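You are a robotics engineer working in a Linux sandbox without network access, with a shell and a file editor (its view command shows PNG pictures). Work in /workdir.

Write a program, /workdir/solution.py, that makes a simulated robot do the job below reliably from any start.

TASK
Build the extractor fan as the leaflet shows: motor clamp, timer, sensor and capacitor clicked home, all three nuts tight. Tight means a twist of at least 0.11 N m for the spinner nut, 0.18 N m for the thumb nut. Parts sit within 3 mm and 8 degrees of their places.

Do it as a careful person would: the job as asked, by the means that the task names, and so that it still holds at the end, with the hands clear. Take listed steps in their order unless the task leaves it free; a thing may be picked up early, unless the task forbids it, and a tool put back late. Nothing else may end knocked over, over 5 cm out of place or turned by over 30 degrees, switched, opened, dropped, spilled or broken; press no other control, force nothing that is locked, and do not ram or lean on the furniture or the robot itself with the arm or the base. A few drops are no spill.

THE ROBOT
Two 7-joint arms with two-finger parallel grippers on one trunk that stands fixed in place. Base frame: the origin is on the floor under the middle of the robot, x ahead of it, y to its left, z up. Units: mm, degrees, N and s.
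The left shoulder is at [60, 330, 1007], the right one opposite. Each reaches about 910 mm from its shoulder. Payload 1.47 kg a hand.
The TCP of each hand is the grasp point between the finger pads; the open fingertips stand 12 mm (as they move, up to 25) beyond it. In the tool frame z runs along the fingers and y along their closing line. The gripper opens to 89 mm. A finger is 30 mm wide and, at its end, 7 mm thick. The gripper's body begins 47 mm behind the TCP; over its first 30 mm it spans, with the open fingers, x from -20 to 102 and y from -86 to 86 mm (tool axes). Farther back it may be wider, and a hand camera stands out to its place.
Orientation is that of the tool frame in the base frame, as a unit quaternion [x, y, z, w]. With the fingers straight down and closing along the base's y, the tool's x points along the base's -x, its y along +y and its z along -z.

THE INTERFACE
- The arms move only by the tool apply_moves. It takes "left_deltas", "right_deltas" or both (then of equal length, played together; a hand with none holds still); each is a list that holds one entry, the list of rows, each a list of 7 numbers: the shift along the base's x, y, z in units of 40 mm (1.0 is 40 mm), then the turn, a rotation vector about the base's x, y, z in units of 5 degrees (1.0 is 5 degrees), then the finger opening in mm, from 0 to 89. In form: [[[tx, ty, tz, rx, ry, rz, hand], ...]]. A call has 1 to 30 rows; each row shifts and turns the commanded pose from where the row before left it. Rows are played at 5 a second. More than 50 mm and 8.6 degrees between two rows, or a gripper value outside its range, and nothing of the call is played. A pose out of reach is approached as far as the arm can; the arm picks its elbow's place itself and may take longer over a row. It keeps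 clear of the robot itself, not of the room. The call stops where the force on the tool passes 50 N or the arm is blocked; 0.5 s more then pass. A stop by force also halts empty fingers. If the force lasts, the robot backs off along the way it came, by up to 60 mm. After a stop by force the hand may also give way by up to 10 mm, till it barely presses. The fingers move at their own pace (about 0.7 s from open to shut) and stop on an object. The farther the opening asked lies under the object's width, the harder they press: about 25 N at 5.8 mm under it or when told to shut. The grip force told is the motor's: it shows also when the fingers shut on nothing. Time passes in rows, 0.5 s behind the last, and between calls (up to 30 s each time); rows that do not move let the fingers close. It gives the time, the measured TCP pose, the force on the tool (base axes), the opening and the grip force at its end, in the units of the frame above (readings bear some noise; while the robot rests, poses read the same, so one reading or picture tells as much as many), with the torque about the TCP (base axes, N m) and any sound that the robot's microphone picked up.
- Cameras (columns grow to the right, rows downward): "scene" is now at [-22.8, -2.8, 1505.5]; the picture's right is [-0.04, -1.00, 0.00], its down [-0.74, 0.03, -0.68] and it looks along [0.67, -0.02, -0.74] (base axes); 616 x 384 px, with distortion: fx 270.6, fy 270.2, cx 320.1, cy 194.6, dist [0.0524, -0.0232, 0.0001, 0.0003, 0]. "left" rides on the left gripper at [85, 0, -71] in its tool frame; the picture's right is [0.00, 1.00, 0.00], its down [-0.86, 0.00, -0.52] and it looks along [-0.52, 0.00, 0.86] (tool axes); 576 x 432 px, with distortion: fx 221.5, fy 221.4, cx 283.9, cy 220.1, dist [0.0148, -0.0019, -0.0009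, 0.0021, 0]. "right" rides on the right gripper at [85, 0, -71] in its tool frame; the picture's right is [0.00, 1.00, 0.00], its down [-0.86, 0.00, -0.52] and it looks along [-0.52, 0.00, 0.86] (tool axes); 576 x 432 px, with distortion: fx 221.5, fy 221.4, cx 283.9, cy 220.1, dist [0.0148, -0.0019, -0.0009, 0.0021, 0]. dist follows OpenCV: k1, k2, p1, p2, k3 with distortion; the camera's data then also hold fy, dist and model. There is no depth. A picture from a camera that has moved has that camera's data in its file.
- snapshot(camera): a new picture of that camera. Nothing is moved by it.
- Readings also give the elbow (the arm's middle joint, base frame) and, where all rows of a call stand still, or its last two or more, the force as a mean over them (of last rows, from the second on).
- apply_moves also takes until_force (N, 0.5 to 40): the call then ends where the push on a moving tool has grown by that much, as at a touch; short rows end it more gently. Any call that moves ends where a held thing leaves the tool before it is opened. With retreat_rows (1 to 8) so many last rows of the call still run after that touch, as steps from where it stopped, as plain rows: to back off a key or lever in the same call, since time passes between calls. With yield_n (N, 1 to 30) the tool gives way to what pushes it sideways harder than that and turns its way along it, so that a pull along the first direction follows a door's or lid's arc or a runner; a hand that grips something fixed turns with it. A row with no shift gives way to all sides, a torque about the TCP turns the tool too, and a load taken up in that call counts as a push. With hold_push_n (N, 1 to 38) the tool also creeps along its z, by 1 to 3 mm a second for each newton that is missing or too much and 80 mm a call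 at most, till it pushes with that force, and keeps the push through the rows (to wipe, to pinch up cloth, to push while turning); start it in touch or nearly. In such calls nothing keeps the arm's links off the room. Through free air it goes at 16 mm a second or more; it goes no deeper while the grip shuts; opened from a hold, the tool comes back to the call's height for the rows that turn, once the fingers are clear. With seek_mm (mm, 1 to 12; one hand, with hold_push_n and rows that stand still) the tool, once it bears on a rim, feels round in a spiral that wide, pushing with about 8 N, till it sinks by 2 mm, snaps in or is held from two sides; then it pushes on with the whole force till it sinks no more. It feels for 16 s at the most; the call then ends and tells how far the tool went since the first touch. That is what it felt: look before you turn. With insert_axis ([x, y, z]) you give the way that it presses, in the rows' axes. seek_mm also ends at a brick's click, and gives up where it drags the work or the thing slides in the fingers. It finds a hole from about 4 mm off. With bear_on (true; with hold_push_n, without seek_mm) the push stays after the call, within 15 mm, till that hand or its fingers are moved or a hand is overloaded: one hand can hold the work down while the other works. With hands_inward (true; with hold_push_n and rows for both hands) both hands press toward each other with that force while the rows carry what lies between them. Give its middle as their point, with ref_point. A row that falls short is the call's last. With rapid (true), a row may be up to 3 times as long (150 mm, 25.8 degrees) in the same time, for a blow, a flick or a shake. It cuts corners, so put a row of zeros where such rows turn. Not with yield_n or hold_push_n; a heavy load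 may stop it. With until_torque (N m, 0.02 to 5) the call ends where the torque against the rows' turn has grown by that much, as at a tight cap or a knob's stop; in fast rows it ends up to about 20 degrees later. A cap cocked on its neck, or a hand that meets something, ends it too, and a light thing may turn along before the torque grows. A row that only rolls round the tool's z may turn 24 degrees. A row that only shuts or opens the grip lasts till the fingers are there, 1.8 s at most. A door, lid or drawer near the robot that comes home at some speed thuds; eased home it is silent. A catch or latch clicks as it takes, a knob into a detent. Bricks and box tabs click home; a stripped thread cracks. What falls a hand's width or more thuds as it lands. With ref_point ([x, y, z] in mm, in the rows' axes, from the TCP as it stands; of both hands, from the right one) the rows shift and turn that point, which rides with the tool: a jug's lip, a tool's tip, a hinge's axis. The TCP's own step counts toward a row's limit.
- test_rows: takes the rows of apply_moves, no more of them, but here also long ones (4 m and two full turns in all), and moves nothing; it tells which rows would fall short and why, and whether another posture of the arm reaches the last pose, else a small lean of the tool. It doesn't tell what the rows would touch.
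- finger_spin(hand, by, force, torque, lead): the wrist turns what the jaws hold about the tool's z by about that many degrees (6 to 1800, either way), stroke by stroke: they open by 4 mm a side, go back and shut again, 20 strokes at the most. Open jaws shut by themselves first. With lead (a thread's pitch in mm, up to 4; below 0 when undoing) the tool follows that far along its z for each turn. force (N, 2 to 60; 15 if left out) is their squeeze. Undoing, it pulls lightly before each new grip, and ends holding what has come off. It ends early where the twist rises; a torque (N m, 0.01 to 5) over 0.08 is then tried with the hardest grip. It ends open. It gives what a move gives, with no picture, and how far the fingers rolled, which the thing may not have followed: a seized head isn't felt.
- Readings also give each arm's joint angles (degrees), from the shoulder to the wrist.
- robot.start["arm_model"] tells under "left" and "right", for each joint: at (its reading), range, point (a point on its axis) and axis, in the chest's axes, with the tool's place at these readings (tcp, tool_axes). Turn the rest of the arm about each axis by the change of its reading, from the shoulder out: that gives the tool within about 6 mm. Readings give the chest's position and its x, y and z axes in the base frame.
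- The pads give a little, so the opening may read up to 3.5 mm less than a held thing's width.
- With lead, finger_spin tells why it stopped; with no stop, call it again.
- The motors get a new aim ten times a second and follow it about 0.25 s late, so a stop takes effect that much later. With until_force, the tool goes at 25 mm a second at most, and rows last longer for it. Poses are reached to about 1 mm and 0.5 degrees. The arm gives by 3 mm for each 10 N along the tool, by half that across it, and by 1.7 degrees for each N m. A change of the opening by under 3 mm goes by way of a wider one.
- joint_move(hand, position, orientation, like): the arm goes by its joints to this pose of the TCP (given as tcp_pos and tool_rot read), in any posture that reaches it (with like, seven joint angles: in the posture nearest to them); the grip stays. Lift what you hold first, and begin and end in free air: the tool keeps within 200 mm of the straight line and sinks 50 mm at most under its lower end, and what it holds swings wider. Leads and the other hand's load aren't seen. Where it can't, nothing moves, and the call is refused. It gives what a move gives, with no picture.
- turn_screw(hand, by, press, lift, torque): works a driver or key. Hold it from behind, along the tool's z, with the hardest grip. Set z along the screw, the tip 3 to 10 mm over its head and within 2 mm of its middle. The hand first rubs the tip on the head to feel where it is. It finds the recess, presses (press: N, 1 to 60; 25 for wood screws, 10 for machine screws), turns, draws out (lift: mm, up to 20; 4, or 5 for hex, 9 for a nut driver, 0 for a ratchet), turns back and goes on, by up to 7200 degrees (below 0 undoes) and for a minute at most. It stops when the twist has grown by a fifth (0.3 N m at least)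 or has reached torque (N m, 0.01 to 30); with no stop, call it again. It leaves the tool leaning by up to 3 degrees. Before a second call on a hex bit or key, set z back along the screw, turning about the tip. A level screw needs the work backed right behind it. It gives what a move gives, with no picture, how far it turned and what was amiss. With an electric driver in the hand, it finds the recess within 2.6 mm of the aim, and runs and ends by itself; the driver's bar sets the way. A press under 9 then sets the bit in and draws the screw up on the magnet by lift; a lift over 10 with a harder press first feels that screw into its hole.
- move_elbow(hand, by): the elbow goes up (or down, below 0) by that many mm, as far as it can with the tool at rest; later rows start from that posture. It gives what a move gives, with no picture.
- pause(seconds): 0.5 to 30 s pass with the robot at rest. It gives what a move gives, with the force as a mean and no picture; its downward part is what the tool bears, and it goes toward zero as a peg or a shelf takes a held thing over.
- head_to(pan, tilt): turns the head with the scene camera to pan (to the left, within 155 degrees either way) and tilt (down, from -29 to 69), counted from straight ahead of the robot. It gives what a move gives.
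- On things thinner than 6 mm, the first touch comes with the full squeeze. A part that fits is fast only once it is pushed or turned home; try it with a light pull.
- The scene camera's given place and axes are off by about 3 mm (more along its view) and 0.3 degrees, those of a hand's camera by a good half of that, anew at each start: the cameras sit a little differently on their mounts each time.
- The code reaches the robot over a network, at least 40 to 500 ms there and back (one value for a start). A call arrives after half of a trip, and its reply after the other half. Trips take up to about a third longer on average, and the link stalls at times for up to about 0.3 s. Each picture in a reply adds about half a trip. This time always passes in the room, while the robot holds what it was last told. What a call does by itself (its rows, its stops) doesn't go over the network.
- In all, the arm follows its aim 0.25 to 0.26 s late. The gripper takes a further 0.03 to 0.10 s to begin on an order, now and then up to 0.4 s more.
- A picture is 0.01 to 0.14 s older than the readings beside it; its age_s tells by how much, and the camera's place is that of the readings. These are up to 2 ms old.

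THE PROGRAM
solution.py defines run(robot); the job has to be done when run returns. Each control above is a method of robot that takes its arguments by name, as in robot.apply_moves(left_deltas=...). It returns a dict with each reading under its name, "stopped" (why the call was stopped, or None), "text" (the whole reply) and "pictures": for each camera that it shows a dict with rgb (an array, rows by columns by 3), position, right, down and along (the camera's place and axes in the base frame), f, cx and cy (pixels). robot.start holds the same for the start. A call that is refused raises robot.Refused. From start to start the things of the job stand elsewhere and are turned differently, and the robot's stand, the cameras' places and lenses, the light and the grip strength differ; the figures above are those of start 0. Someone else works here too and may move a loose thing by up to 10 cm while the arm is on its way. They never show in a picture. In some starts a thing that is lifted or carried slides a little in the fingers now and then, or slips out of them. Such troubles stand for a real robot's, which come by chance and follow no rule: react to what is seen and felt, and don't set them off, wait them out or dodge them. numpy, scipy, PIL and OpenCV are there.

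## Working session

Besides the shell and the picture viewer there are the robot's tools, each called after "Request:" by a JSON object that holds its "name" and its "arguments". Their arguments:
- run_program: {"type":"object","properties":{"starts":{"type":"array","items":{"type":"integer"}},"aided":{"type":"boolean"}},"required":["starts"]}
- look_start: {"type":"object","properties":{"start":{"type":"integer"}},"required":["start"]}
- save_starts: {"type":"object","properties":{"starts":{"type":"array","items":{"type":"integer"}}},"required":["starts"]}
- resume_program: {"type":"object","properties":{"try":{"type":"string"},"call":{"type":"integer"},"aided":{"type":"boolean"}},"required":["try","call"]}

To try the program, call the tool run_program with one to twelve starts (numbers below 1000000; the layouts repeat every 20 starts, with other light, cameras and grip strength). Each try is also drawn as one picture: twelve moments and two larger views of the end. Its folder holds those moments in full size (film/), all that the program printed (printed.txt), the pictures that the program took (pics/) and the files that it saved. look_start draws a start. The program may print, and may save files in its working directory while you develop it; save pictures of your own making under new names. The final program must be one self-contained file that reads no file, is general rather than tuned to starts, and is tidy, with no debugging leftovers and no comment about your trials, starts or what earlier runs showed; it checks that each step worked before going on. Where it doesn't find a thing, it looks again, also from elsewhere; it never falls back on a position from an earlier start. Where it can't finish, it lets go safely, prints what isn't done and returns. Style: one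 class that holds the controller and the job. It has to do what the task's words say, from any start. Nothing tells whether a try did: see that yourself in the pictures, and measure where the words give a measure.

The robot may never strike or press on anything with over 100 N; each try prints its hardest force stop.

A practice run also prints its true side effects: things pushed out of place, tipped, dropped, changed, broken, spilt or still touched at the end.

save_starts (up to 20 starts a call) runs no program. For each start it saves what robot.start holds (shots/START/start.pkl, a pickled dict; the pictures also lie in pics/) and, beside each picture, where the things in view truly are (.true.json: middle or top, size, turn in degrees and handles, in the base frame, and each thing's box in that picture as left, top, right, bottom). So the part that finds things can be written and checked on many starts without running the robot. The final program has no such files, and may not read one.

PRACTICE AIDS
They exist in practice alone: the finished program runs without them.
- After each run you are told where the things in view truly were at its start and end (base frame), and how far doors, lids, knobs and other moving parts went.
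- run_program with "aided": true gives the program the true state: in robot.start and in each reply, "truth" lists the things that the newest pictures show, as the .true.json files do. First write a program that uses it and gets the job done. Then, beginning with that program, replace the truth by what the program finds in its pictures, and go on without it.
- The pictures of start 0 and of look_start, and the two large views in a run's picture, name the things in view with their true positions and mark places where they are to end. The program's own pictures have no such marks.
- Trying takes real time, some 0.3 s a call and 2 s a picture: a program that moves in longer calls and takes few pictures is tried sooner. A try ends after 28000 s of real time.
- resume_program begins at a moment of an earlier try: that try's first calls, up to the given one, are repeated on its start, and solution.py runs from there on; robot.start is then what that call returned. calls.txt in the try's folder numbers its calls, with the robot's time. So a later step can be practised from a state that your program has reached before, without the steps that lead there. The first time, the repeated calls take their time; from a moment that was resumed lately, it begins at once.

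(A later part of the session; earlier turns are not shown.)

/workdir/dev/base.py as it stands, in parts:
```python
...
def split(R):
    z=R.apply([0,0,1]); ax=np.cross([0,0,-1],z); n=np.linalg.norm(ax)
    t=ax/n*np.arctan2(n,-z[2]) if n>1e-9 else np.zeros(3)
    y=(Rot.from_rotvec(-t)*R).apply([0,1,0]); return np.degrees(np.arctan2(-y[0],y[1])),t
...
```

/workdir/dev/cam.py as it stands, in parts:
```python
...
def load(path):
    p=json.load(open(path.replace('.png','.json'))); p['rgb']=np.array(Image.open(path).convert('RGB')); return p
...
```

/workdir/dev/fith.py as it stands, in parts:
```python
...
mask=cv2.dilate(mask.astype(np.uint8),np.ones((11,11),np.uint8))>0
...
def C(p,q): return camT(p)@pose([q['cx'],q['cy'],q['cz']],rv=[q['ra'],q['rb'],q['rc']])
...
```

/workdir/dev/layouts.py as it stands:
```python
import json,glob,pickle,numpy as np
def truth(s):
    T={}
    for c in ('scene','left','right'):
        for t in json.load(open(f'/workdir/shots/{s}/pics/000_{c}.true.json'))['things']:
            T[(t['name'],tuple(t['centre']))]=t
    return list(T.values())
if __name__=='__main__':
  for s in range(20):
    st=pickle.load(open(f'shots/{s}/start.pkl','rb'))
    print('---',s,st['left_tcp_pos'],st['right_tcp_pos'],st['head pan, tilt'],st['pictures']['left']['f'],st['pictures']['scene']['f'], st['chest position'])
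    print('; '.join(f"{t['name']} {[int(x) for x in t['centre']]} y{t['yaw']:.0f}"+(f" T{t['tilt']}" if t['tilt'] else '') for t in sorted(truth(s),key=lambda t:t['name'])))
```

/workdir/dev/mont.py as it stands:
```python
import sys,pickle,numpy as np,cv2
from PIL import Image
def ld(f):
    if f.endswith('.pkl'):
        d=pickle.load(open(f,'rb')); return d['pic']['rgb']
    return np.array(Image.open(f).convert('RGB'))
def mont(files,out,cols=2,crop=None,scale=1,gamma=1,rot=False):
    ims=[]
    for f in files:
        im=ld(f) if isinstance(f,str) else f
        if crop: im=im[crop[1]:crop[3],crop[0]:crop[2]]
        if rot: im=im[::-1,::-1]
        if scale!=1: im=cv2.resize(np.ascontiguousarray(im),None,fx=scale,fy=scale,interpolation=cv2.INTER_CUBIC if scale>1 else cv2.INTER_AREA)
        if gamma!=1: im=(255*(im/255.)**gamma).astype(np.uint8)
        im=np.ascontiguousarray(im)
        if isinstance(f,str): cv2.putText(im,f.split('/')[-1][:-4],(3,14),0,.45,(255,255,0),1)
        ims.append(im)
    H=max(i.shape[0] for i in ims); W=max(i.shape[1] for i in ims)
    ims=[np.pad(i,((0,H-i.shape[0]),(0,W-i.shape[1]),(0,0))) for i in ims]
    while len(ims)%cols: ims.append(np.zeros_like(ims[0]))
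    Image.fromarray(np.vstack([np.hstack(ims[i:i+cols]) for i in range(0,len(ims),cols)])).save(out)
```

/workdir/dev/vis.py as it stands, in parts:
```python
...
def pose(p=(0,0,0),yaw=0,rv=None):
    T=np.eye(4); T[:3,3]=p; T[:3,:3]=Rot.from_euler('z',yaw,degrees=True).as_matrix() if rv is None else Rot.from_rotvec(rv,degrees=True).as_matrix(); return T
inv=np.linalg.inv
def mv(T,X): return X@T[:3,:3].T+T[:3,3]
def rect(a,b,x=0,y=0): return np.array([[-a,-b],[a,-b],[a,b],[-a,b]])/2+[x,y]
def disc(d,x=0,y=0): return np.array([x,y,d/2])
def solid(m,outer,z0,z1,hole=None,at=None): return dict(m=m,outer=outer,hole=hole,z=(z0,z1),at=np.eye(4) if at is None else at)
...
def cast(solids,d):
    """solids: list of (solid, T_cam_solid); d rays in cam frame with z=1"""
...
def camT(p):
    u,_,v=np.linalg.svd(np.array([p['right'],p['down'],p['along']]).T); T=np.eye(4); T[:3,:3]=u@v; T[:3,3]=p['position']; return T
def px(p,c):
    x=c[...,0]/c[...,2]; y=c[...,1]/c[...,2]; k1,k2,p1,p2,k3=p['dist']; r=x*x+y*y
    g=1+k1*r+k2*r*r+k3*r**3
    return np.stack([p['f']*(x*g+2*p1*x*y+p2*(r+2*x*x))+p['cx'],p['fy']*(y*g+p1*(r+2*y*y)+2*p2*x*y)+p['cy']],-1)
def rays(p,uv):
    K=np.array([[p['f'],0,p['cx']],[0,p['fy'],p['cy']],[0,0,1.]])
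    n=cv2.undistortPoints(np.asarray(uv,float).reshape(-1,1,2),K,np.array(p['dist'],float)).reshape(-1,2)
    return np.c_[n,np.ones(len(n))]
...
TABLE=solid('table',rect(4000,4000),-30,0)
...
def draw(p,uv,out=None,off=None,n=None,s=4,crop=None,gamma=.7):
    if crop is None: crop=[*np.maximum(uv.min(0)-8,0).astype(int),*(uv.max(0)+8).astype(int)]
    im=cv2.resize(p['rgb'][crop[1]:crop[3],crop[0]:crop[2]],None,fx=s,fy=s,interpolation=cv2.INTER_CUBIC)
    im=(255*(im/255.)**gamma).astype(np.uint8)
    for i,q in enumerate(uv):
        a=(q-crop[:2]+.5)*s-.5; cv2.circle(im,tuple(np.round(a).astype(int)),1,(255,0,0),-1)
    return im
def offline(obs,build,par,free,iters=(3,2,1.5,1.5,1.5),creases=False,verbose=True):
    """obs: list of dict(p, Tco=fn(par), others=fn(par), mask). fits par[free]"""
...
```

View /workdir/dev/t.png

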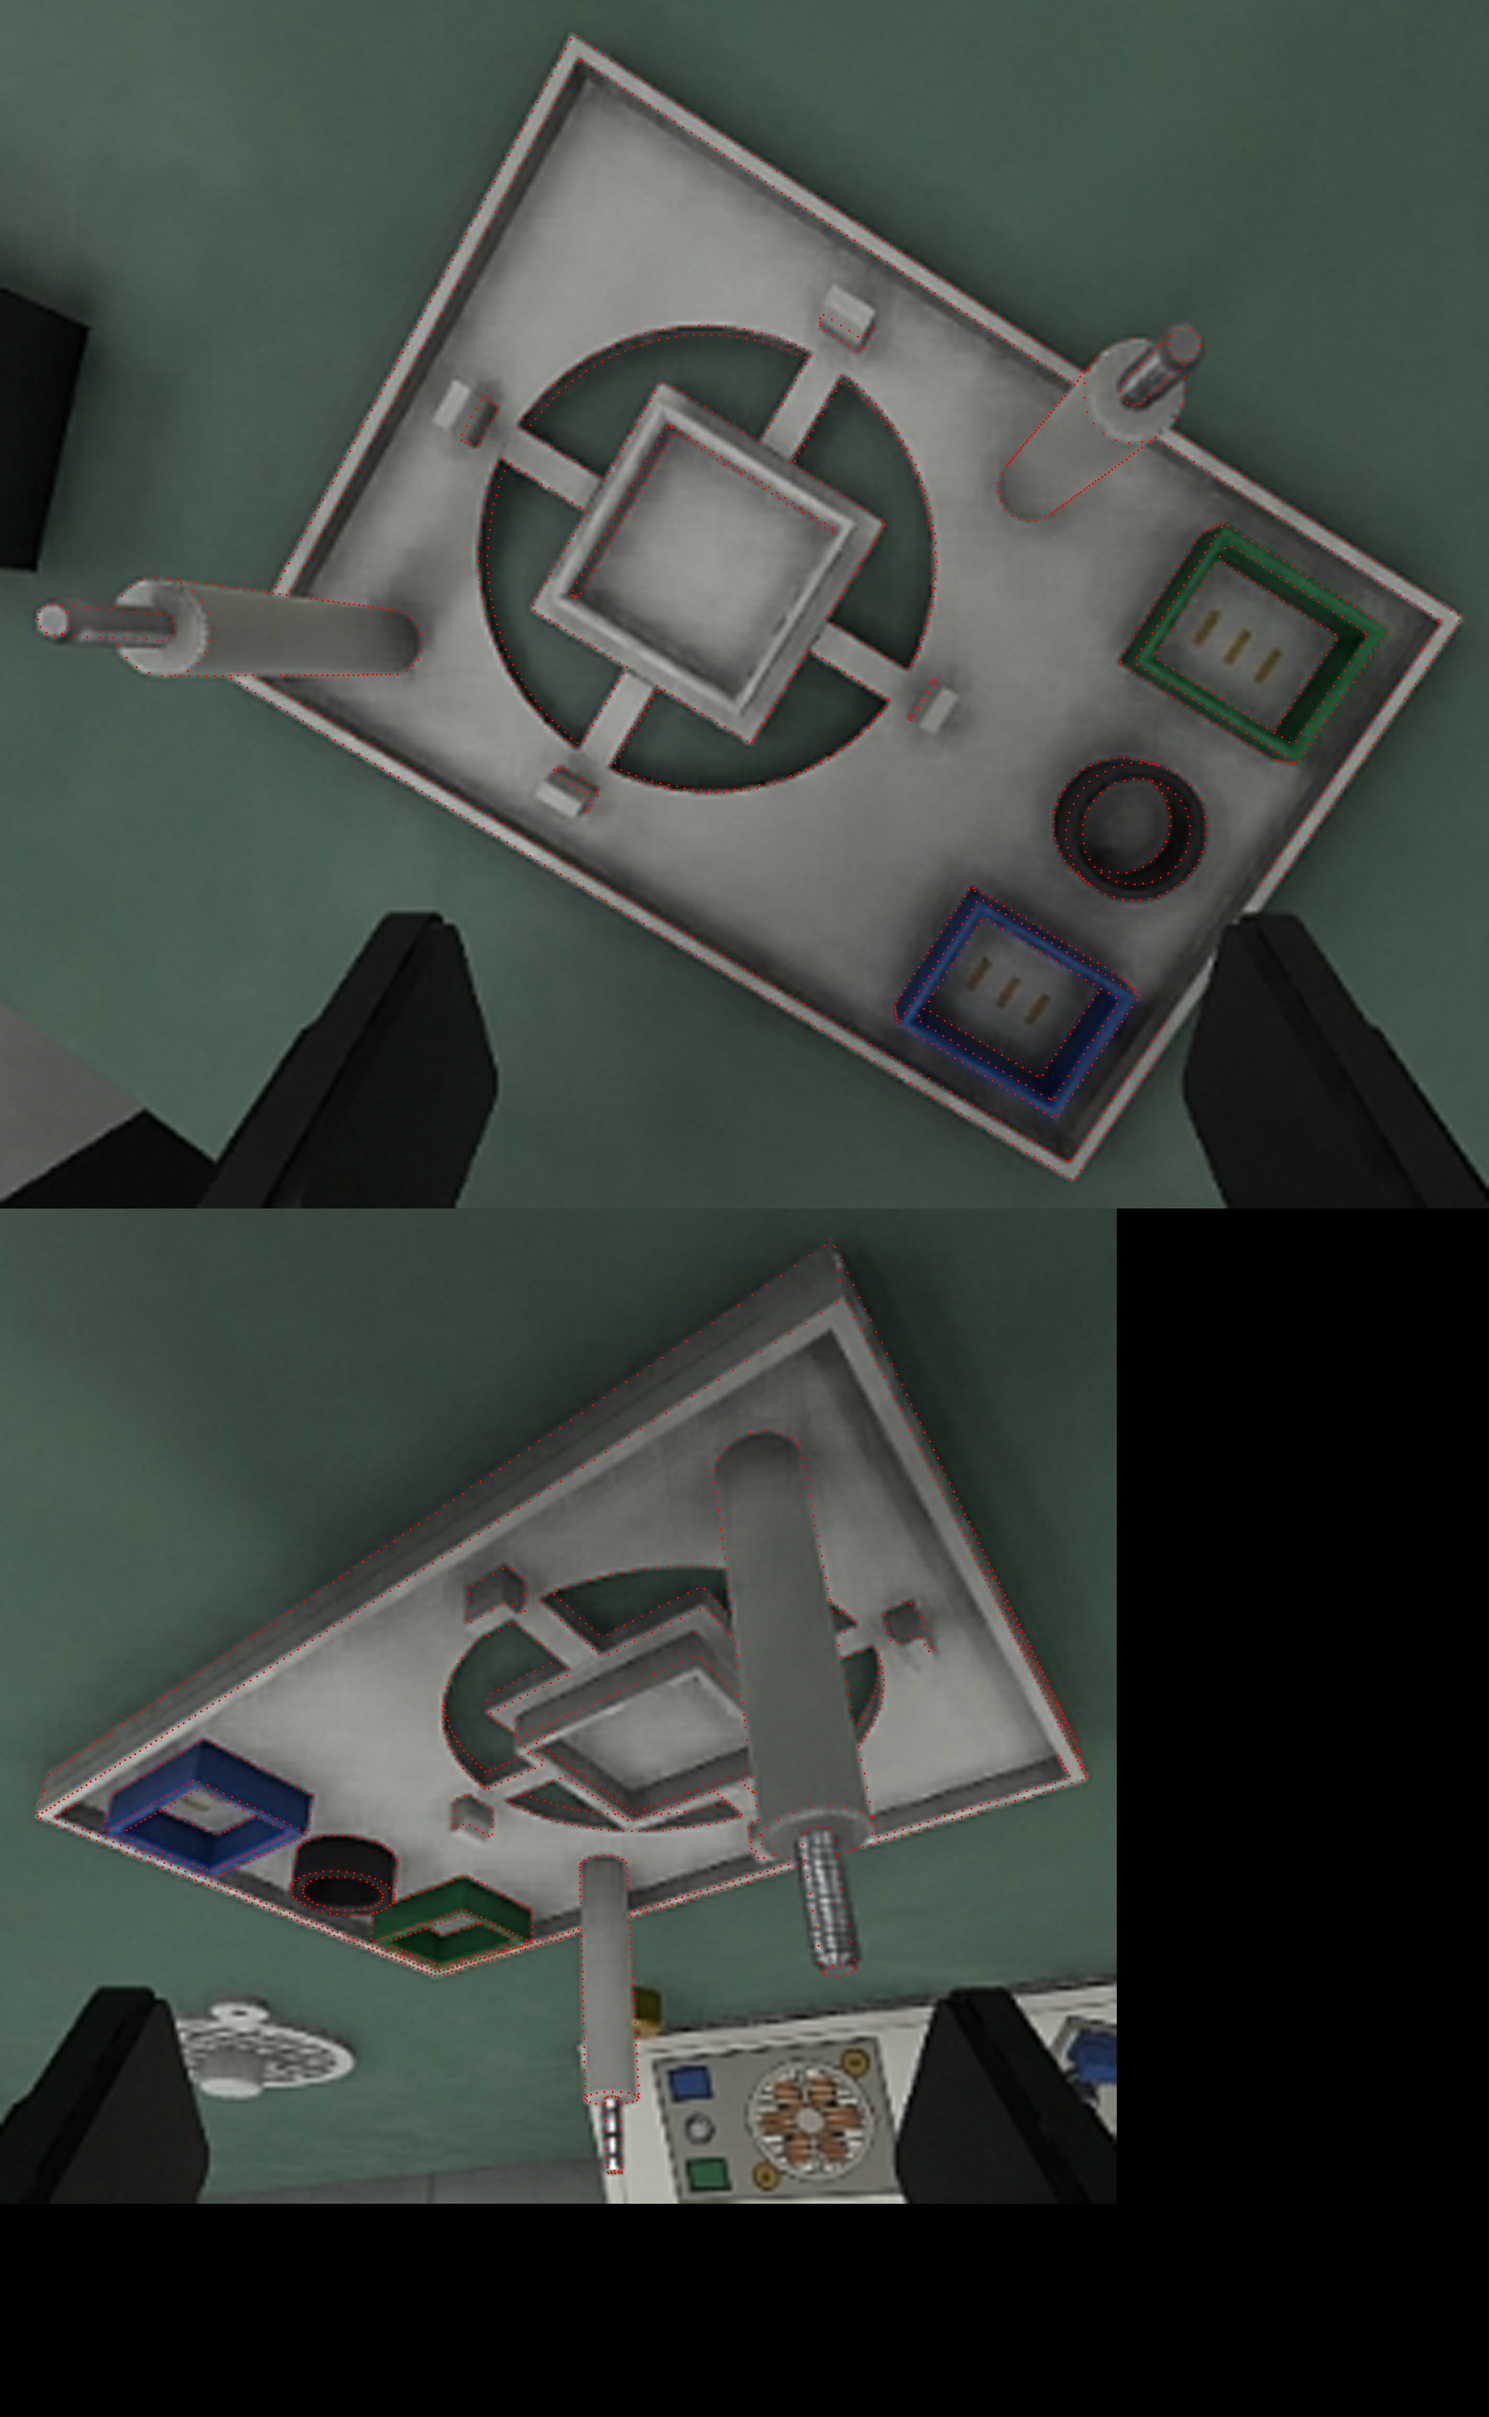

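```bash
cd /workdir/dev; cat > fith2.py <<'E'
from fith import *
par=pickle.load(open('hpar.pkl','rb'))
par.update(fl=4,plh=4,L=216,W=148,rim=12,ch=16,mh=16,ph=74,sd=6,st=94,fx=-34,sx=74,sy=46,px=50.91,py=50.91,ma=41,mb=33,mai=35,mbi=27,ci=23,co=29.5,sp=8,pl=56,pd=14,vent=100)
par=offline(obs,build,par,['x','y','yaw','cx','cy','cz','ra','rb','rc','z'],(2,1.5))
for o,f in zip(obs,sorted(glob.glob(R+'h[ABC]*.pkl'))):
    q=offline([o],build,par,['x','y','yaw'],(1.5,1.5),verbose=False)
    q2=offline([o],build,par,['x','y','yaw','z'],(1.5,1.5),verbose=False)
    print(f[-10:],[round(q[k]-par[k],2) for k in ('x','y','yaw')],[round(q2[k]-par[k],2) for k in ('x','y','yaw','z')],np.median(np.abs(o['off'])).round(2))
par=offline(obs,build,par,'so si sh lt lw lr lh rt fl plh ch mh rim ph'.split(),(2.5,2,1.5),creases=True)
pickle.dump(par,open('hpar2.pkl','wb'))
E
python3 fith2.py | sed 's/np.float64//g'
```

```text
R 2 n 20289 med 0.259
R 1.5 n 20285 med 0.234
x=597.14(0.00), y=-94.85(0.00), yaw=-81.71(0.01), cx=-0.37(0.03), cy=1.44(0.02), cz=-0.72(0.01), ra=-0.17(0.01), rb=-0.04(0.01), rc=-0.01(0.01), z=740.53(0.01)
/hA120.pkl [(0.06), (-0.03), (0.02)] [(0.05), (-0.03), (0.02), (-0.13)] 0.27
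/hA170.pkl [(0.02), (-0.23), (0.01)] [(-0.02), (-0.22), (0.01), (-0.13)] 0.33
2/hA20.pkl [(0.67), (-0.01), (-0.19)] [(0.75), (-0.01), (-0.16), (-0.54)] 0.38
/hA220.pkl [(-0.03), (0.03), (-0.0)] [(-0.04), (0.03), (-0.0), (-0.02)] 0.2
/hA265.pkl [(-0.08), (0.04), (-0.04)] [(-0.07), (0.03), (-0.04), (0.05)] 0.18
/hA305.pkl [(0.15), (0.0), (-0.01)] [(0.11), (-0.0), (-0.01), (0.22)] 0.21
2/hA70.pkl [(0.1), (0.01), (0.01)] [(0.1), (0.0), (0.01), (-0.07)] 0.25
/hB140.pkl [(-0.08), (0.02), (0.0)] [(-0.09), (0.01), (0.01), (0.21)] 0.21
/hB190.pkl [(0.24), (-0.2), (0.02)] [(0.25), (-0.2), (0.02), (-0.08)] 0.24
/hB240.pkl [(-0.16), (0.08), (-0.01)] [(-0.17), (0.07), (-0.01), (-0.15)] 0.23
/hB290.pkl [(0.06), (-0.08), (0.0)] [(0.06), (-0.08), (0.0), (0.07)] 0.23
2/hB40.pkl [(-0.04), (0.11), (-0.01)] [(-0.04), (0.11), (-0.01), (-0.01)] 0.2
2/hB90.pkl [(-0.1), (0.05), (0.01)] [(-0.11), (0.07), (0.0), (-0.12)] 0.23
/hC120.pkl [(-0.24), (0.41), (0.0)] [(-0.25), (0.35), (-0.0), (-0.16)] 0.32
/hC210.pkl [(0.31), (0.13), (0.06)] [(0.24), (0.14), (0.05), (-0.09)] 0.43
2/hC30.pkl [(-0.71), (-0.14), (-0.12)] [(-0.96), (-0.08), (-0.1), (0.37)] 0.32
/hC300.pkl [(-0.26), (-0.48), (0.02)] [(-0.64), (-0.95), (-0.01), (1.06)] 0.25
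R 2.5 n 36716 med 0.216
R 2 n 36804 med 0.204
R 1.5 n 36785 med 0.189
so=47.11(0.02), si=41.24(0.02), sh=14.50(0.02), lt=6.29(0.03), lw=9.86(0.03), lr=57.76(0.01), lh=14.46(0.05), rt=2.95(0.01), fl=4.60(0.01), plh=4.26(0.04), ch=16.26(0.03), mh=16.29(0.01), rim=11.66(0.01), ph=74.33(0.03)
```

```bash
cd /workdir/dev; cat > fitp.py <<'E'
from fith import *
import fith
hp=pickle.load(open('hpar2.pkl','rb'))
R3='../runs/003_start2/'
def L(n): return pickle.load(open(R3+n+'.pkl','rb'))['pic']
def mk(p): return dict(p=p,mask=mask,Tco=lambda q:inv(C(p,q))@pose([q['x'],q['y'],q['z']],q['yaw']),others=lambda q:[(TABLE,inv(C(p,q))@pose([0,0,q['z']]))])
lp=dict(hp,cx=0,cy=0,cz=0,ra=0,rb=0,rc=0,x=598,y=-95)
lp=offline([mk(L(n)) for n in ('h0','h60')],build,lp,['x','y','yaw','cx','cy','cz','ra','rb'],(4,3,2,1.5))
cal=lambda q:{k:q[k] for k in 'cx cy cz ra rb rc z'.split()}
def blade(q,i):
    return solid('orange',np.array([[12,-q['w0']],[q['r'],-q['w1']],[q['r'],q['w1']],[12,q['w0']]]),-1,1,at=pose([0,0,q['bz']],60*i)@pose(rv=[q['pitch'],0,0]))
def grille(q):
    M=[solid('white',disc(q['D']),0,q['t'],disc(q['d'])),solid('white',disc(q['k']),0,q['kh']),solid('white',rect(3,100),0,q['t'])]
    for i in range(-4,5): M.append(solid('white',rect(2*np.sqrt(52**2-(i*q['pt'])**2),q['bw'],0,i*q['pt']),0,q['bt']))
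    for s in (1,-1):
        M.append(solid('white',disc(q['e'],s*q['ex'],s*q['ex']),0,q['t'],disc(q['eh'],s*q['ex'],s*q['ex'])))
        M.append(solid('white',rect(14,q['nw'],s*59),0,q['t'],at=pose(yaw=45)))
    return M
J=dict(
 motor=(lp,[466,268,4],lambda q:[solid('iron',rect(q['a'],q['a']),0,q['h']),solid('copper',disc(q['d']),q['h'],q['h2']),solid('steel',disc(q['s']),q['h2'],q['h3'])],dict(a=40,h=22,d=28,h2=26,s=6,h3=60)),
 clamp=(lp,[509,88,-68],lambda q:[solid('black',rect(q['a'],q['a']),23,q['h'],disc(q['d'])),solid('black',rect(q['a'],q['a']),0,23,rect(48,48))],dict(a=55,h=26,d=30)),
 spin=(lp,[564,221,0],lambda q:[solid('black',disc(q['d']),0,q['h'])],dict(d=26,h=16)),
 imp=(lp,[677,109,-101],lambda q:[solid('orange',disc(q['d']),0,q['h'],disc(7))]+[solid('dark',disc(q['hd']),0,q['h']+.01)]+[blade(q,i) for i in range(6)],dict(d=30,h=22,hd=6.6,w0=6,w1=11,r=44,bz=6,pitch=-20)),
 duct=(lp,[704,316,0],lambda q:[solid('grey',disc(q['D']),0,q['h'],disc(q['d']))],dict(D=108,d=100,h=70)),
 cap=(hp,[634,-500,0],lambda q:[solid('black',disc(q['d']),0,q['h']),solid('white',disc(q['t']),30,q['h']+.1)],dict(d=22,h=40,t=18)),
 sens=(hp,[714,-583,-154],lambda q:[solid('blue',rect(q['a'],q['b']),0,q['h'])],dict(a=34,b=26,h=36)),
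 timer=(hp,[546,-345,-72],lambda q:[solid('green',rect(q['a'],q['b']),0,q['h'])],dict(a=34,b=26,h=36)),
 nut=(hp,[516,-405,0],lambda q:[solid('brass',disc(q['d']),0,q['h']),solid('dark',disc(q['hd']),0,q['h']+.01)],dict(d=26,h=16,hd=7)),
 grille=(hp,[747,-359,88],grille,dict(D=112,d=96,t=4,k=26,kh=22,pt=10,bw=3,bt=4,e=23,ex=50.9,eh=7,nw=14)))
import sys
if __name__=='__main__':
  ims=[]
  for n,(c,xy,b,g) in J.items():
    print(n); O=[mk(L(n+k)) for k in '01']
    q=dict(cal(c),x=xy[0],y=xy[1],yaw=xy[2],**g)
    if n=='grille': q['yaw']=88
    q=offline(O,b,q,['x','y','yaw'],(5,4,3),verbose=False)
    q=offline(O,b,q,['x','y','yaw']+list(g),(4,3,2,2,1.5),verbose=False); print({k:round(float(q[k]),2) for k in ['x','y','yaw']+list(g)})
    for o in O:
        im=draw(o['p'],o['uv'],s=5); ims.append(cv2.resize(im,None,fx=380/max(im.shape),fy=380/max(im.shape),interpolation=cv2.INTER_AREA))
  mont(ims,'t.png',5)
E
python3 fitp.py
```

```text
R 4 n 2203 med 0.201
R 3 n 2162 med 0.17
R 2 n 2163 med 0.162
R 1.5 n 2164 med 0.155
x=598.24(0.02), y=-96.38(0.02), yaw=-81.67(0.01), cx=1.39(0.10), cy=-1.11(0.12), cz=-0.19(0.03), ra=0.10(0.03), rb=-0.11(0.02)
motor
{'x': 467.11, 'y': 267.82, 'yaw': 3.74, 'a': 38.73, 'h': 21.18, 'd': 24.77, 'h2': 29.73, 's': 4.04, 'h3': 59.31}
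clamp
{'x': 510.21, 'y': 87.8, 'yaw': -67.8, 'a': 54.68, 'h': 24.66, 'd': 23.86}
spin
{'x': 565.17, 'y': 220.46, 'yaw': 1.21, 'd': 25.65, 'h': 13.78}
imp
{'x': 677.7, 'y': 108.68, 'yaw': -101.09, 'd': 29.97, 'h': 21.54, 'hd': 6.25, 'w0': 5.64, 'w1': 12.97, 'r': 43.52, 'bz': 5.45, 'pitch': 19.35}
duct
{'x': 705.17, 'y': 316.17, 'yaw': 9.59, 'D': 107.08, 'd': 99.77, 'h': 69.21}
cap
{'x': 633.57, 'y': -499.0, 'yaw': 1.74, 'd': 21.61, 'h': 38.92, 't': 16.96}
sens
{'x': 713.31, 'y': -581.24, 'yaw': -154.41, 'a': 32.39, 'b': 24.7, 'h': 34.92}
timer
{'x': 545.95, 'y': -343.87, 'yaw': -71.47, 'a': 32.7, 'b': 24.87, 'h': 33.99}
nut
{'x': 516.56, 'y': -403.44, 'yaw': 0.93, 'd': 26.23, 'h': 12.97, 'hd': 5.82}
grille
{'x': 748.38, 'y': -358.1, 'yaw': 87.98, 'D': 117.1, 'd': 101.22, 't': 2.66, 'k': 31.05, 'kh': 16.56, 'pt': 10.07, 'bw': 1.78, 'bt': 2.74, 'e': 23.83, 'ex': 51.28, 'eh': 7.83, 'nw': 15.73}
```

View /workdir/dev/t.png

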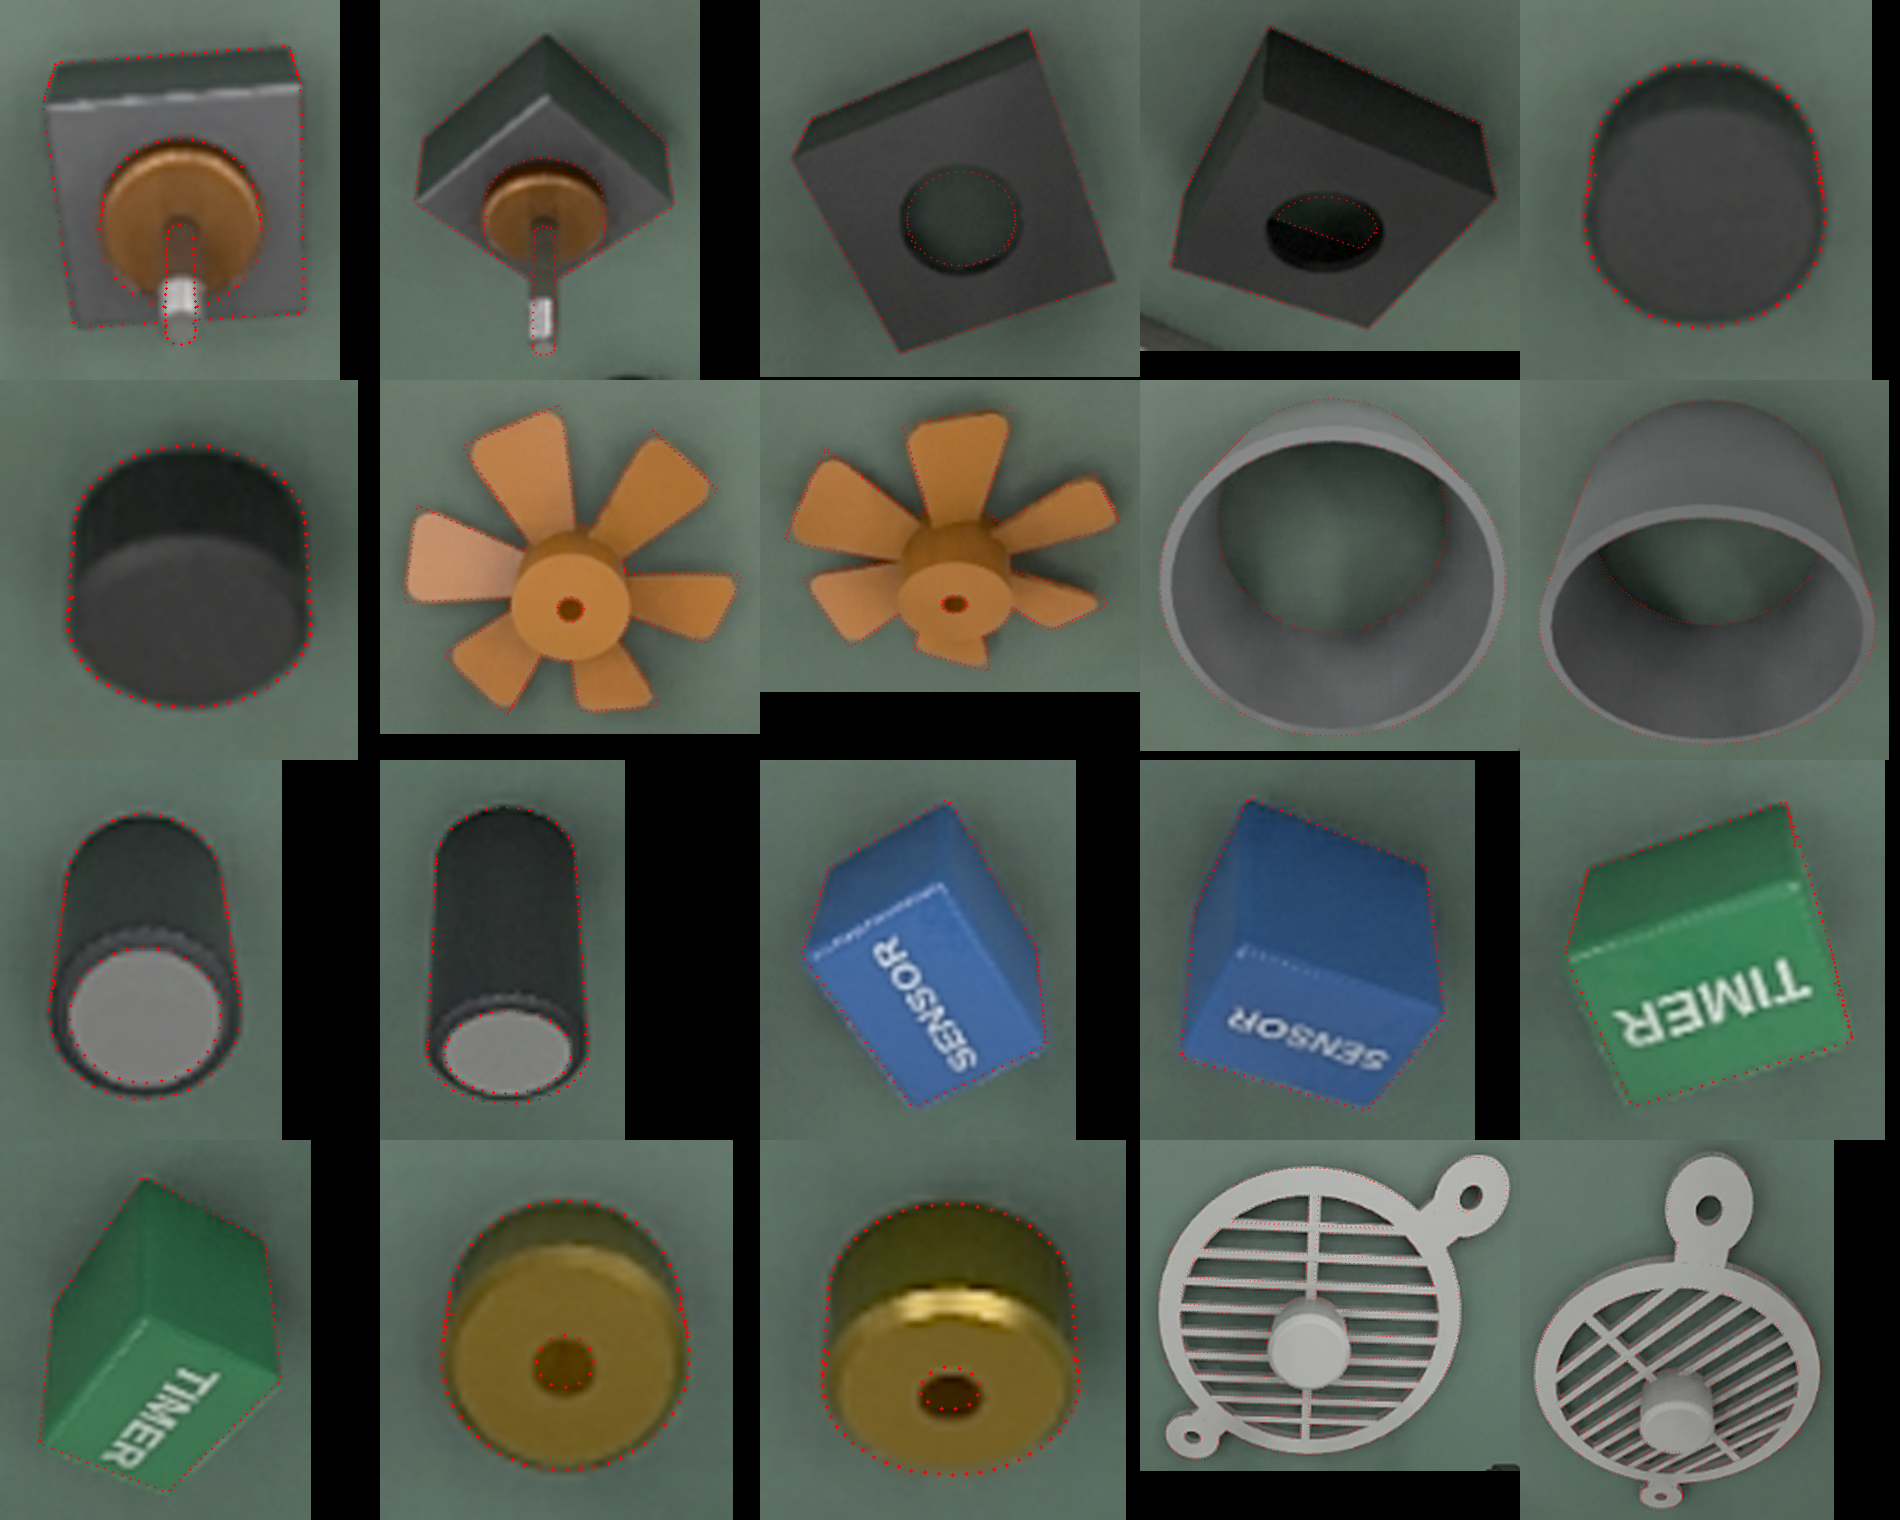

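```bash
cd /workdir/dev; cat > fing.py <<'E'
from vis import *
from mont import mont
R='../runs/004_start2/'
hp=pickle.load(open('hpar2.pkl','rb'))
ims=[]
for o in (89,40,0):
    d=pickle.load(open(R+f'open{o}.pkl','rb')); p=d['pic']; L=d['last']
    T=np.eye(4); T[:3,:3]=Rot.from_quat(L['right_tool_rot']).as_matrix(); T[:3,3]=L['right_tcp_pos']
    Ct=inv(T)@camT(p)@pose([hp['cx'],hp['cy'],hp['cz']],rv=[hp['ra'],hp['rb'],hp['rc']]); print(Ct[:3,3].round(2),(inv(T)@camT(p))[:3,3].round(2),L['right_opening'])
    h=L['right_opening']/2; tip=np.sqrt(55**2-(h-9)**2)-30
    if o>0:
        X,Z=np.meshgrid(np.arange(-30,30,.125),np.arange(-70,10,.125)); uv=px(p,mv(inv(Ct),np.stack([X,0*X+h,Z+tip],-1))).astype(np.float32)
        im=cv2.remap(p['rgb'],uv[...,0],uv[...,1],cv2.INTER_CUBIC); im=(255*(im/255.)**.45).astype(np.uint8)
        for x in range(-30,30,5):
            for z in range(-70,10,5): cv2.circle(im,((x+30)*8,(z+70)*8),2 if x==0 or z==0 else 1,(255,0,0),-1)
        ims.append(im)
    if o==40:
      for x0 in (9,):
        Y,Z=np.meshgrid(np.arange(-10,70,.125),np.arange(-70,10,.125)); uv=px(p,mv(inv(Ct),np.stack([0*Y+x0,Y+h,Z+tip],-1))).astype(np.float32)
        im=cv2.remap(p['rgb'],uv[...,0],uv[...,1],cv2.INTER_CUBIC); im=(255*(im/255.)**.45).astype(np.uint8)
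        for x in range(-10,70,5):
            for z in range(-70,10,5): cv2.circle(im,((x+10)*8,(z+70)*8),2 if x==0 or z==0 else 1,(255,0,0),-1)
        ims.append(im)
mont(ims,'t.png',3)
E
python3 fing.py
```

```text
[ 85.34  -0.18 -71.06] [ 86.2    0.19 -69.7 ] 88.6
[ 8.514e+01 -3.000e-02 -7.146e+01] [ 86.     0.34 -70.1 ] 39.6
[ 85.14  -0.33 -71.26] [ 8.60e+01  4.00e-02 -6.99e+01] 0.0
```

View /workdir/dev/t.png

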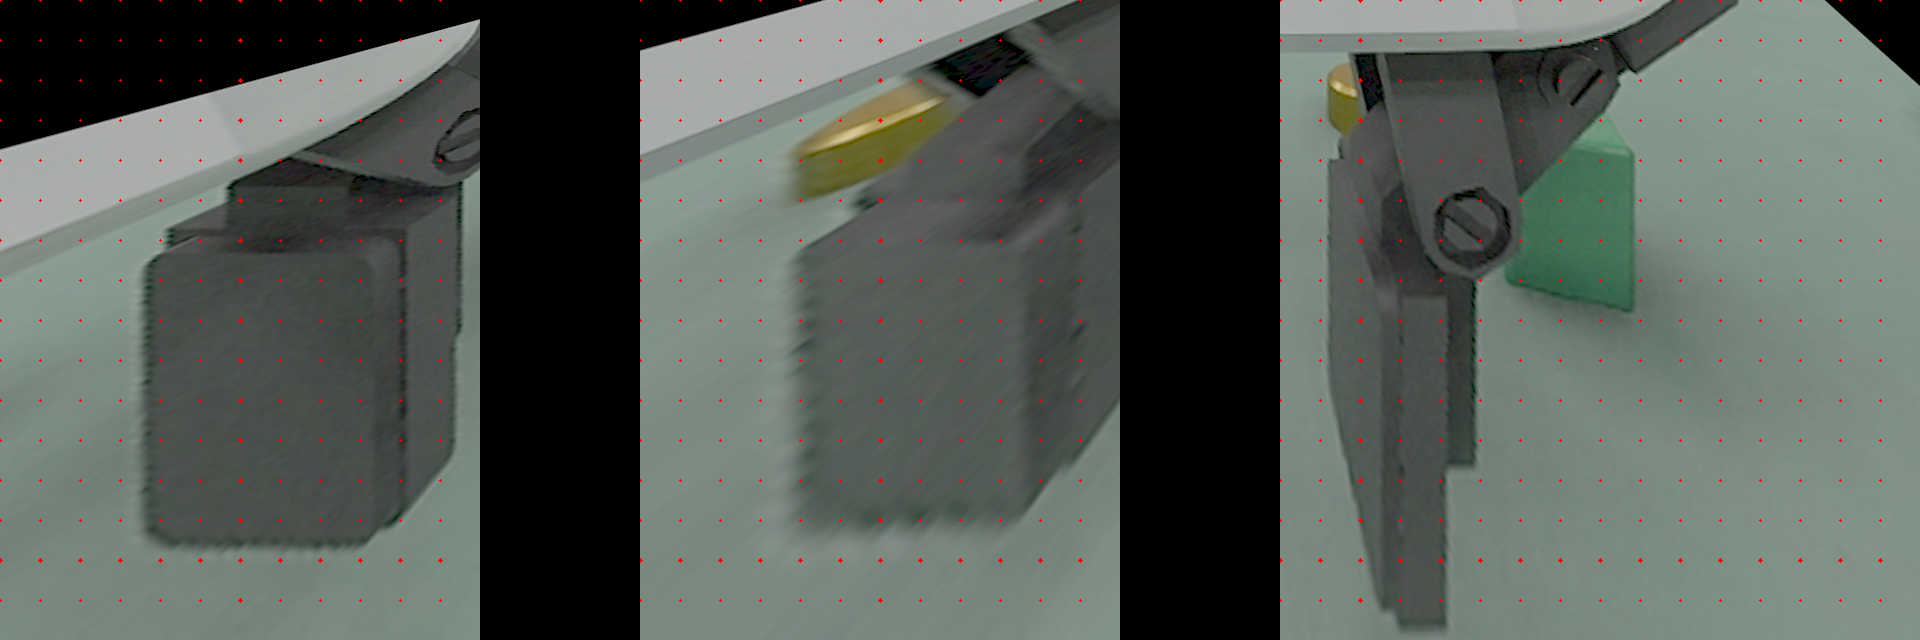

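```bash
cd /workdir/dev; cat > colstat.py <<'E'
from vis import *
from layouts import truth
import collections
from fith import build as hb, mask
hp=pickle.load(open('hpar2.pkl','rb'))
def blade(i): return solid('orange',np.array([[12,-5.6],[43.5,-13],[43.5,13],[12,5.6]]),-1,1,at=pose([0,0,5.5],60*i)@pose(rv=[19.4,0,0]))
M={'fan housing':hb(hp),'fan motor':[solid('iron',rect(40,40),0,22),solid('copper',disc(25),22,30),solid('steel',disc(6),30,60)],'motor clamp':[solid('black',rect(55,55),0,25,disc(26))],
'spinner nut':[solid('black2',disc(26),0,15)],'impeller':[solid('orange',disc(30),0,22)]+[blade(i) for i in range(6)],'duct ring':[solid('grey',disc(108),0,70,disc(100))],
'capacitor':[solid('black3',disc(22),0,39),solid('silver',disc(17),30,40)],'humidity sensor':[solid('blue2',rect(34,26),0,36)],'timer module':[solid('green2',rect(34,26),0,36)],'thumb nut':[solid('brass',disc(26),0,15)],
'fan grille':[solid('white2',disc(117),0,3,disc(101)),solid('white2',disc(28),0,21),solid('x',disc(170),0,.1)]}
D=collections.defaultdict(list)
for s in range(20):
    st=pickle.load(open(f'../shots/{s}/start.pkl','rb'))
    for c in ('left','right'):
        p=st['pictures'][c]; Ci=inv(camT(p)); S=[(solid('table',rect(330,900,640,-100),-1,0),Ci@pose([0,0,740]))]
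        for t in truth(s): S+=[(q,Ci@pose([*t['centre'][:2],740],t['yaw'])@q['at']) for q in M[t['name']]]
        v,u=np.mgrid[150:380,0:576]; _,idx,cap=cast(S,rays(p,np.c_[u.ravel(),v.ravel()]))
        names=np.array([q['m'] for q,_ in S]+['none'])[idx].reshape(u.shape); cap=cap.reshape(u.shape)
        im=cv2.GaussianBlur(p['rgb'].astype(np.float32),(0,0),.7)[150:380]; ok=~mask[150:380]
        t=np.median(im[(names=='table')&ok],0); 
        if c=='left': print(s,t.round(),np.log(t[[0,2]]/t[1]).round(2),end=' | ')
        l=np.log((im+4)/(t+4)); f=np.stack([l[...,0]-l[...,1],l[...,2]-l[...,1],l.mean(2)],-1)
        for m in set(names.ravel())-{'none','x'}:
            k=cv2.erode(((names==m)&ok).astype(np.uint8),np.ones((3,3),np.uint8))>0
            for cp in (0,1):
                if (k&(cap==cp)).sum()>8: D[m,cp].append(f[k&(cap==cp)])
print()
np.set_printoptions(precision=2,suppress=True,linewidth=200)
for k in sorted(D):
    med=np.array([np.median(x,0) for x in D[k]]); a=np.vstack(D[k])
    print(k[0],k[1],len(med),'med',np.median(med,0),'range',med.min(0),med.max(0),'px5-95',np.percentile(a,5,0),np.percentile(a,95,0))
E
python3 colstat.py
```

```text
0 [68. 88. 71.] [-0.26 -0.21] | 1 [68. 82. 65.] [-0.18 -0.23] | 2 [73. 91. 77.] [-0.23 -0.17] | 3 [74. 95. 80.] [-0.25 -0.18] | 4 [80. 98. 80.] [-0.2 -0.2] | 5 [67. 82. 65.] [-0.2  -0.23] | 6 [ 80. 102.  85.] [-0.24 -0.18] | 7 [ 99. 126. 102.] [-0.23 -0.21] | 8 [68. 87. 76.] [-0.25 -0.14] | 9 [75. 95. 83.] [-0.24 -0.14] | 10 [ 78. 101.  81.] [-0.26 -0.23] | 11 [74. 98. 88.] [-0.28 -0.11] | 12 [82. 99. 77.] [-0.18 -0.25] | 13 [60. 77. 65.] [-0.24 -0.16] | 14 [ 84. 102.  81.] [-0.2  -0.23] | 15 [ 87. 112.  92.] [-0.25 -0.2 ] | 16 [ 84. 102.  82.] [-0.2  -0.22] | 17 [ 88. 114.  97.] [-0.27 -0.17] | 18 [ 81. 102.  85.]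 [-0.23 -0.18] | 19 [72. 91. 73.] [-0.23 -0.21] | 
black 0 39 med [ 0.12  0.08 -1.14] range [ 0.05  0.03 -1.35] [ 0.23  0.12 -0.64] px5-95 [-0.   -0.01 -2.18] [ 0.24  0.15 -0.6 ]
black 1 39 med [ 0.2   0.15 -0.63] range [ 0.19  0.12 -0.76] [ 0.22  0.16 -0.52] px5-95 [ 0.11  0.07 -0.95] [ 0.23  0.17 -0.47]
black2 0 35 med [ 0.12  0.06 -0.98] range [ 0.01  0.   -1.47] [ 0.2   0.14 -0.63] px5-95 [-0.   -0.02 -1.54] [ 0.21  0.15 -0.53]
black2 1 36 med [ 0.2   0.14 -0.63] range [ 0.04  0.03 -0.77] [ 0.23  0.17 -0.41] px5-95 [ 0.05  0.04 -0.74] [ 0.23  0.17 -0.29]
black3 0 31 med [ 0.09  0.07 -1.16] range [ 0.06  0.02 -1.34] [ 0.13  0.11 -0.92] px5-95 [-0.   -0.02 -1.46] [ 0.17  0.12 -0.57]
blue 0 38 med [-0.01  0.52 -0.39] range [-0.22  0.41 -0.64] [ 0.09  0.66 -0.03] px5-95 [-0.27  0.27 -0.88] [0.17 0.73 0.01]
blue 1 13 med [-0.06  0.58 -0.29] range [-0.14  0.38 -0.46] [0.11 0.64 0.21] px5-95 [-0.22  0.34 -0.67] [0.13 0.7  0.12]
blue2 0 33 med [-0.37  0.67 -0.55] range [-0.45  0.5  -0.84] [-0.25  0.71 -0.41] px5-95 [-0.46  0.4  -0.86] [-0.15  0.72 -0.07]
blue2 1 30 med [-0.18  0.6   0.01] range [-0.34  0.5  -0.08] [-0.12  0.7   0.13] px5-95 [-0.4   0.42 -0.13] [-0.01  0.73  0.41]
brass 0 39 med [ 0.32 -0.86 -0.76] range [ 0.17 -1.18 -1.09] [ 0.42 -0.61 -0.26] px5-95 [ 0.09 -1.54 -1.21] [ 0.43 -0.23 -0.02]
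brass 1 39 med [ 0.46 -0.83 -0.36] range [ 0.39 -0.93 -0.48] [ 0.49 -0.62 -0.12] px5-95 [ 0.27 -1.3  -0.87] [ 0.56 -0.32 -0.07]
copper 0 23 med [ 0.67 -0.43 -0.44] range [ 0.51 -0.59 -1.09] [ 0.73 -0.1  -0.22] px5-95 [ 0.51 -0.62 -1.08] [ 0.73 -0.1  -0.07]
copper 1 35 med [ 0.7  -0.49 -0.5 ] range [ 0.59 -0.57 -0.64] [ 0.73 -0.29 -0.21] px5-95 [ 0.44 -0.66 -0.7 ] [ 0.75 -0.11 -0.14]
green 0 35 med [-0.2  -0.19 -0.54] range [-0.44 -0.29 -0.8 ] [-0.04 -0.07 -0.16] px5-95 [-0.55 -0.37 -1.05] [ 0.09  0.   -0.05]
green 1 10 med [-0.24 -0.2  -0.45] range [-0.43 -0.28 -0.69] [-0.12 -0.13 -0.16] px5-95 [-0.49 -0.33 -0.76] [-0.   -0.06 -0.05]
green2 0 33 med [-0.66 -0.35 -0.72] range [-0.76 -0.4  -0.94] [-0.38 -0.23 -0.49] px5-95 [-0.77 -0.41 -1.  ] [-0.31 -0.19 -0.23]
green2 1 32 med [-0.41 -0.25 -0.1 ] range [-0.61 -0.33 -0.23] [-0.18 -0.13  0.16] px5-95 [-0.7  -0.36 -0.3 ] [-0.08 -0.06  0.42]
grey 0 38 med [ 0.18  0.15 -0.25] range [ 0.17  0.14 -0.34] [ 0.19  0.16 -0.17] px5-95 [ 0.15  0.11 -0.58] [ 0.2   0.18 -0.05]
grey 1 38 med [ 0.19  0.15 -0.08] range [ 0.16  0.13 -0.53] [0.2  0.16 0.14] px5-95 [ 0.13  0.11 -0.55] [0.21 0.17 0.14]
iron 0 39 med [ 0.04  0.06 -0.76] range [-0.01  0.   -0.97] [ 0.15  0.13 -0.4 ] px5-95 [-0.05 -0.01 -1.1 ] [ 0.19  0.14 -0.26]
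iron 1 38 med [ 0.21  0.13 -0.36] range [ 0.16  0.03 -0.6 ] [ 0.29  0.16 -0.11] px5-95 [ 0.09  0.   -0.67] [ 0.41  0.17 -0.07]
orange 0 34 med [ 0.84 -1.08 -0.46] range [ 0.75 -1.24 -0.67] [ 0.88 -0.71 -0.07] px5-95 [ 0.74 -1.38 -0.77] [ 0.89 -0.68  0.06]
orange 1 37 med [ 0.74 -0.67  0.06] range [ 0.59 -0.72 -0.05] [ 0.76 -0.41  0.15] px5-95 [ 0.59 -0.89 -0.26] [ 0.8  -0.3   0.31]
silver 1 26 med [0.23 0.11 0.22] range [ 0.17  0.07 -0.07] [0.24 0.15 0.51] px5-95 [ 0.18  0.08 -0.09] [0.25 0.14 0.49]
steel 0 14 med [ 0.19  0.02 -0.23] range [ 0.1  -0.23 -0.57] [0.59 0.11 0.14] px5-95 [ 0.06 -0.4  -0.72] [0.65 0.14 0.49]
table 1 40 med [-0.  0.  0.] range [-0.01 -0.   -0.  ] [0. 0. 0.] px5-95 [-0.02 -0.01 -0.21] [0.03 0.02 0.1 ]
white 0 40 med [0.23 0.1  0.28] range [0.22 0.09 0.11] [0.24 0.1  0.41] px5-95 [ 0.17  0.07 -0.08] [0.24 0.12 0.53]
white 1 40 med [0.23 0.11 0.51] range [0.22 0.1  0.38] [0.24 0.12 0.6 ] px5-95 [0.21 0.09 0.16] [0.24 0.13 0.69]
white2 0 36 med [0.23 0.1  0.2 ] range [ 0.04  0.02 -0.25] [0.24 0.11 0.43] px5-95 [ 0.21  0.07 -0.08] [0.24 0.11 0.62]
white2 1 40 med [0.23 0.11 0.54] range [ 0.13  0.06 -0.22] [0.24 0.12 0.66] px5-95 [0.17 0.07 0.05] [0.24 0.12 0.69]
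```

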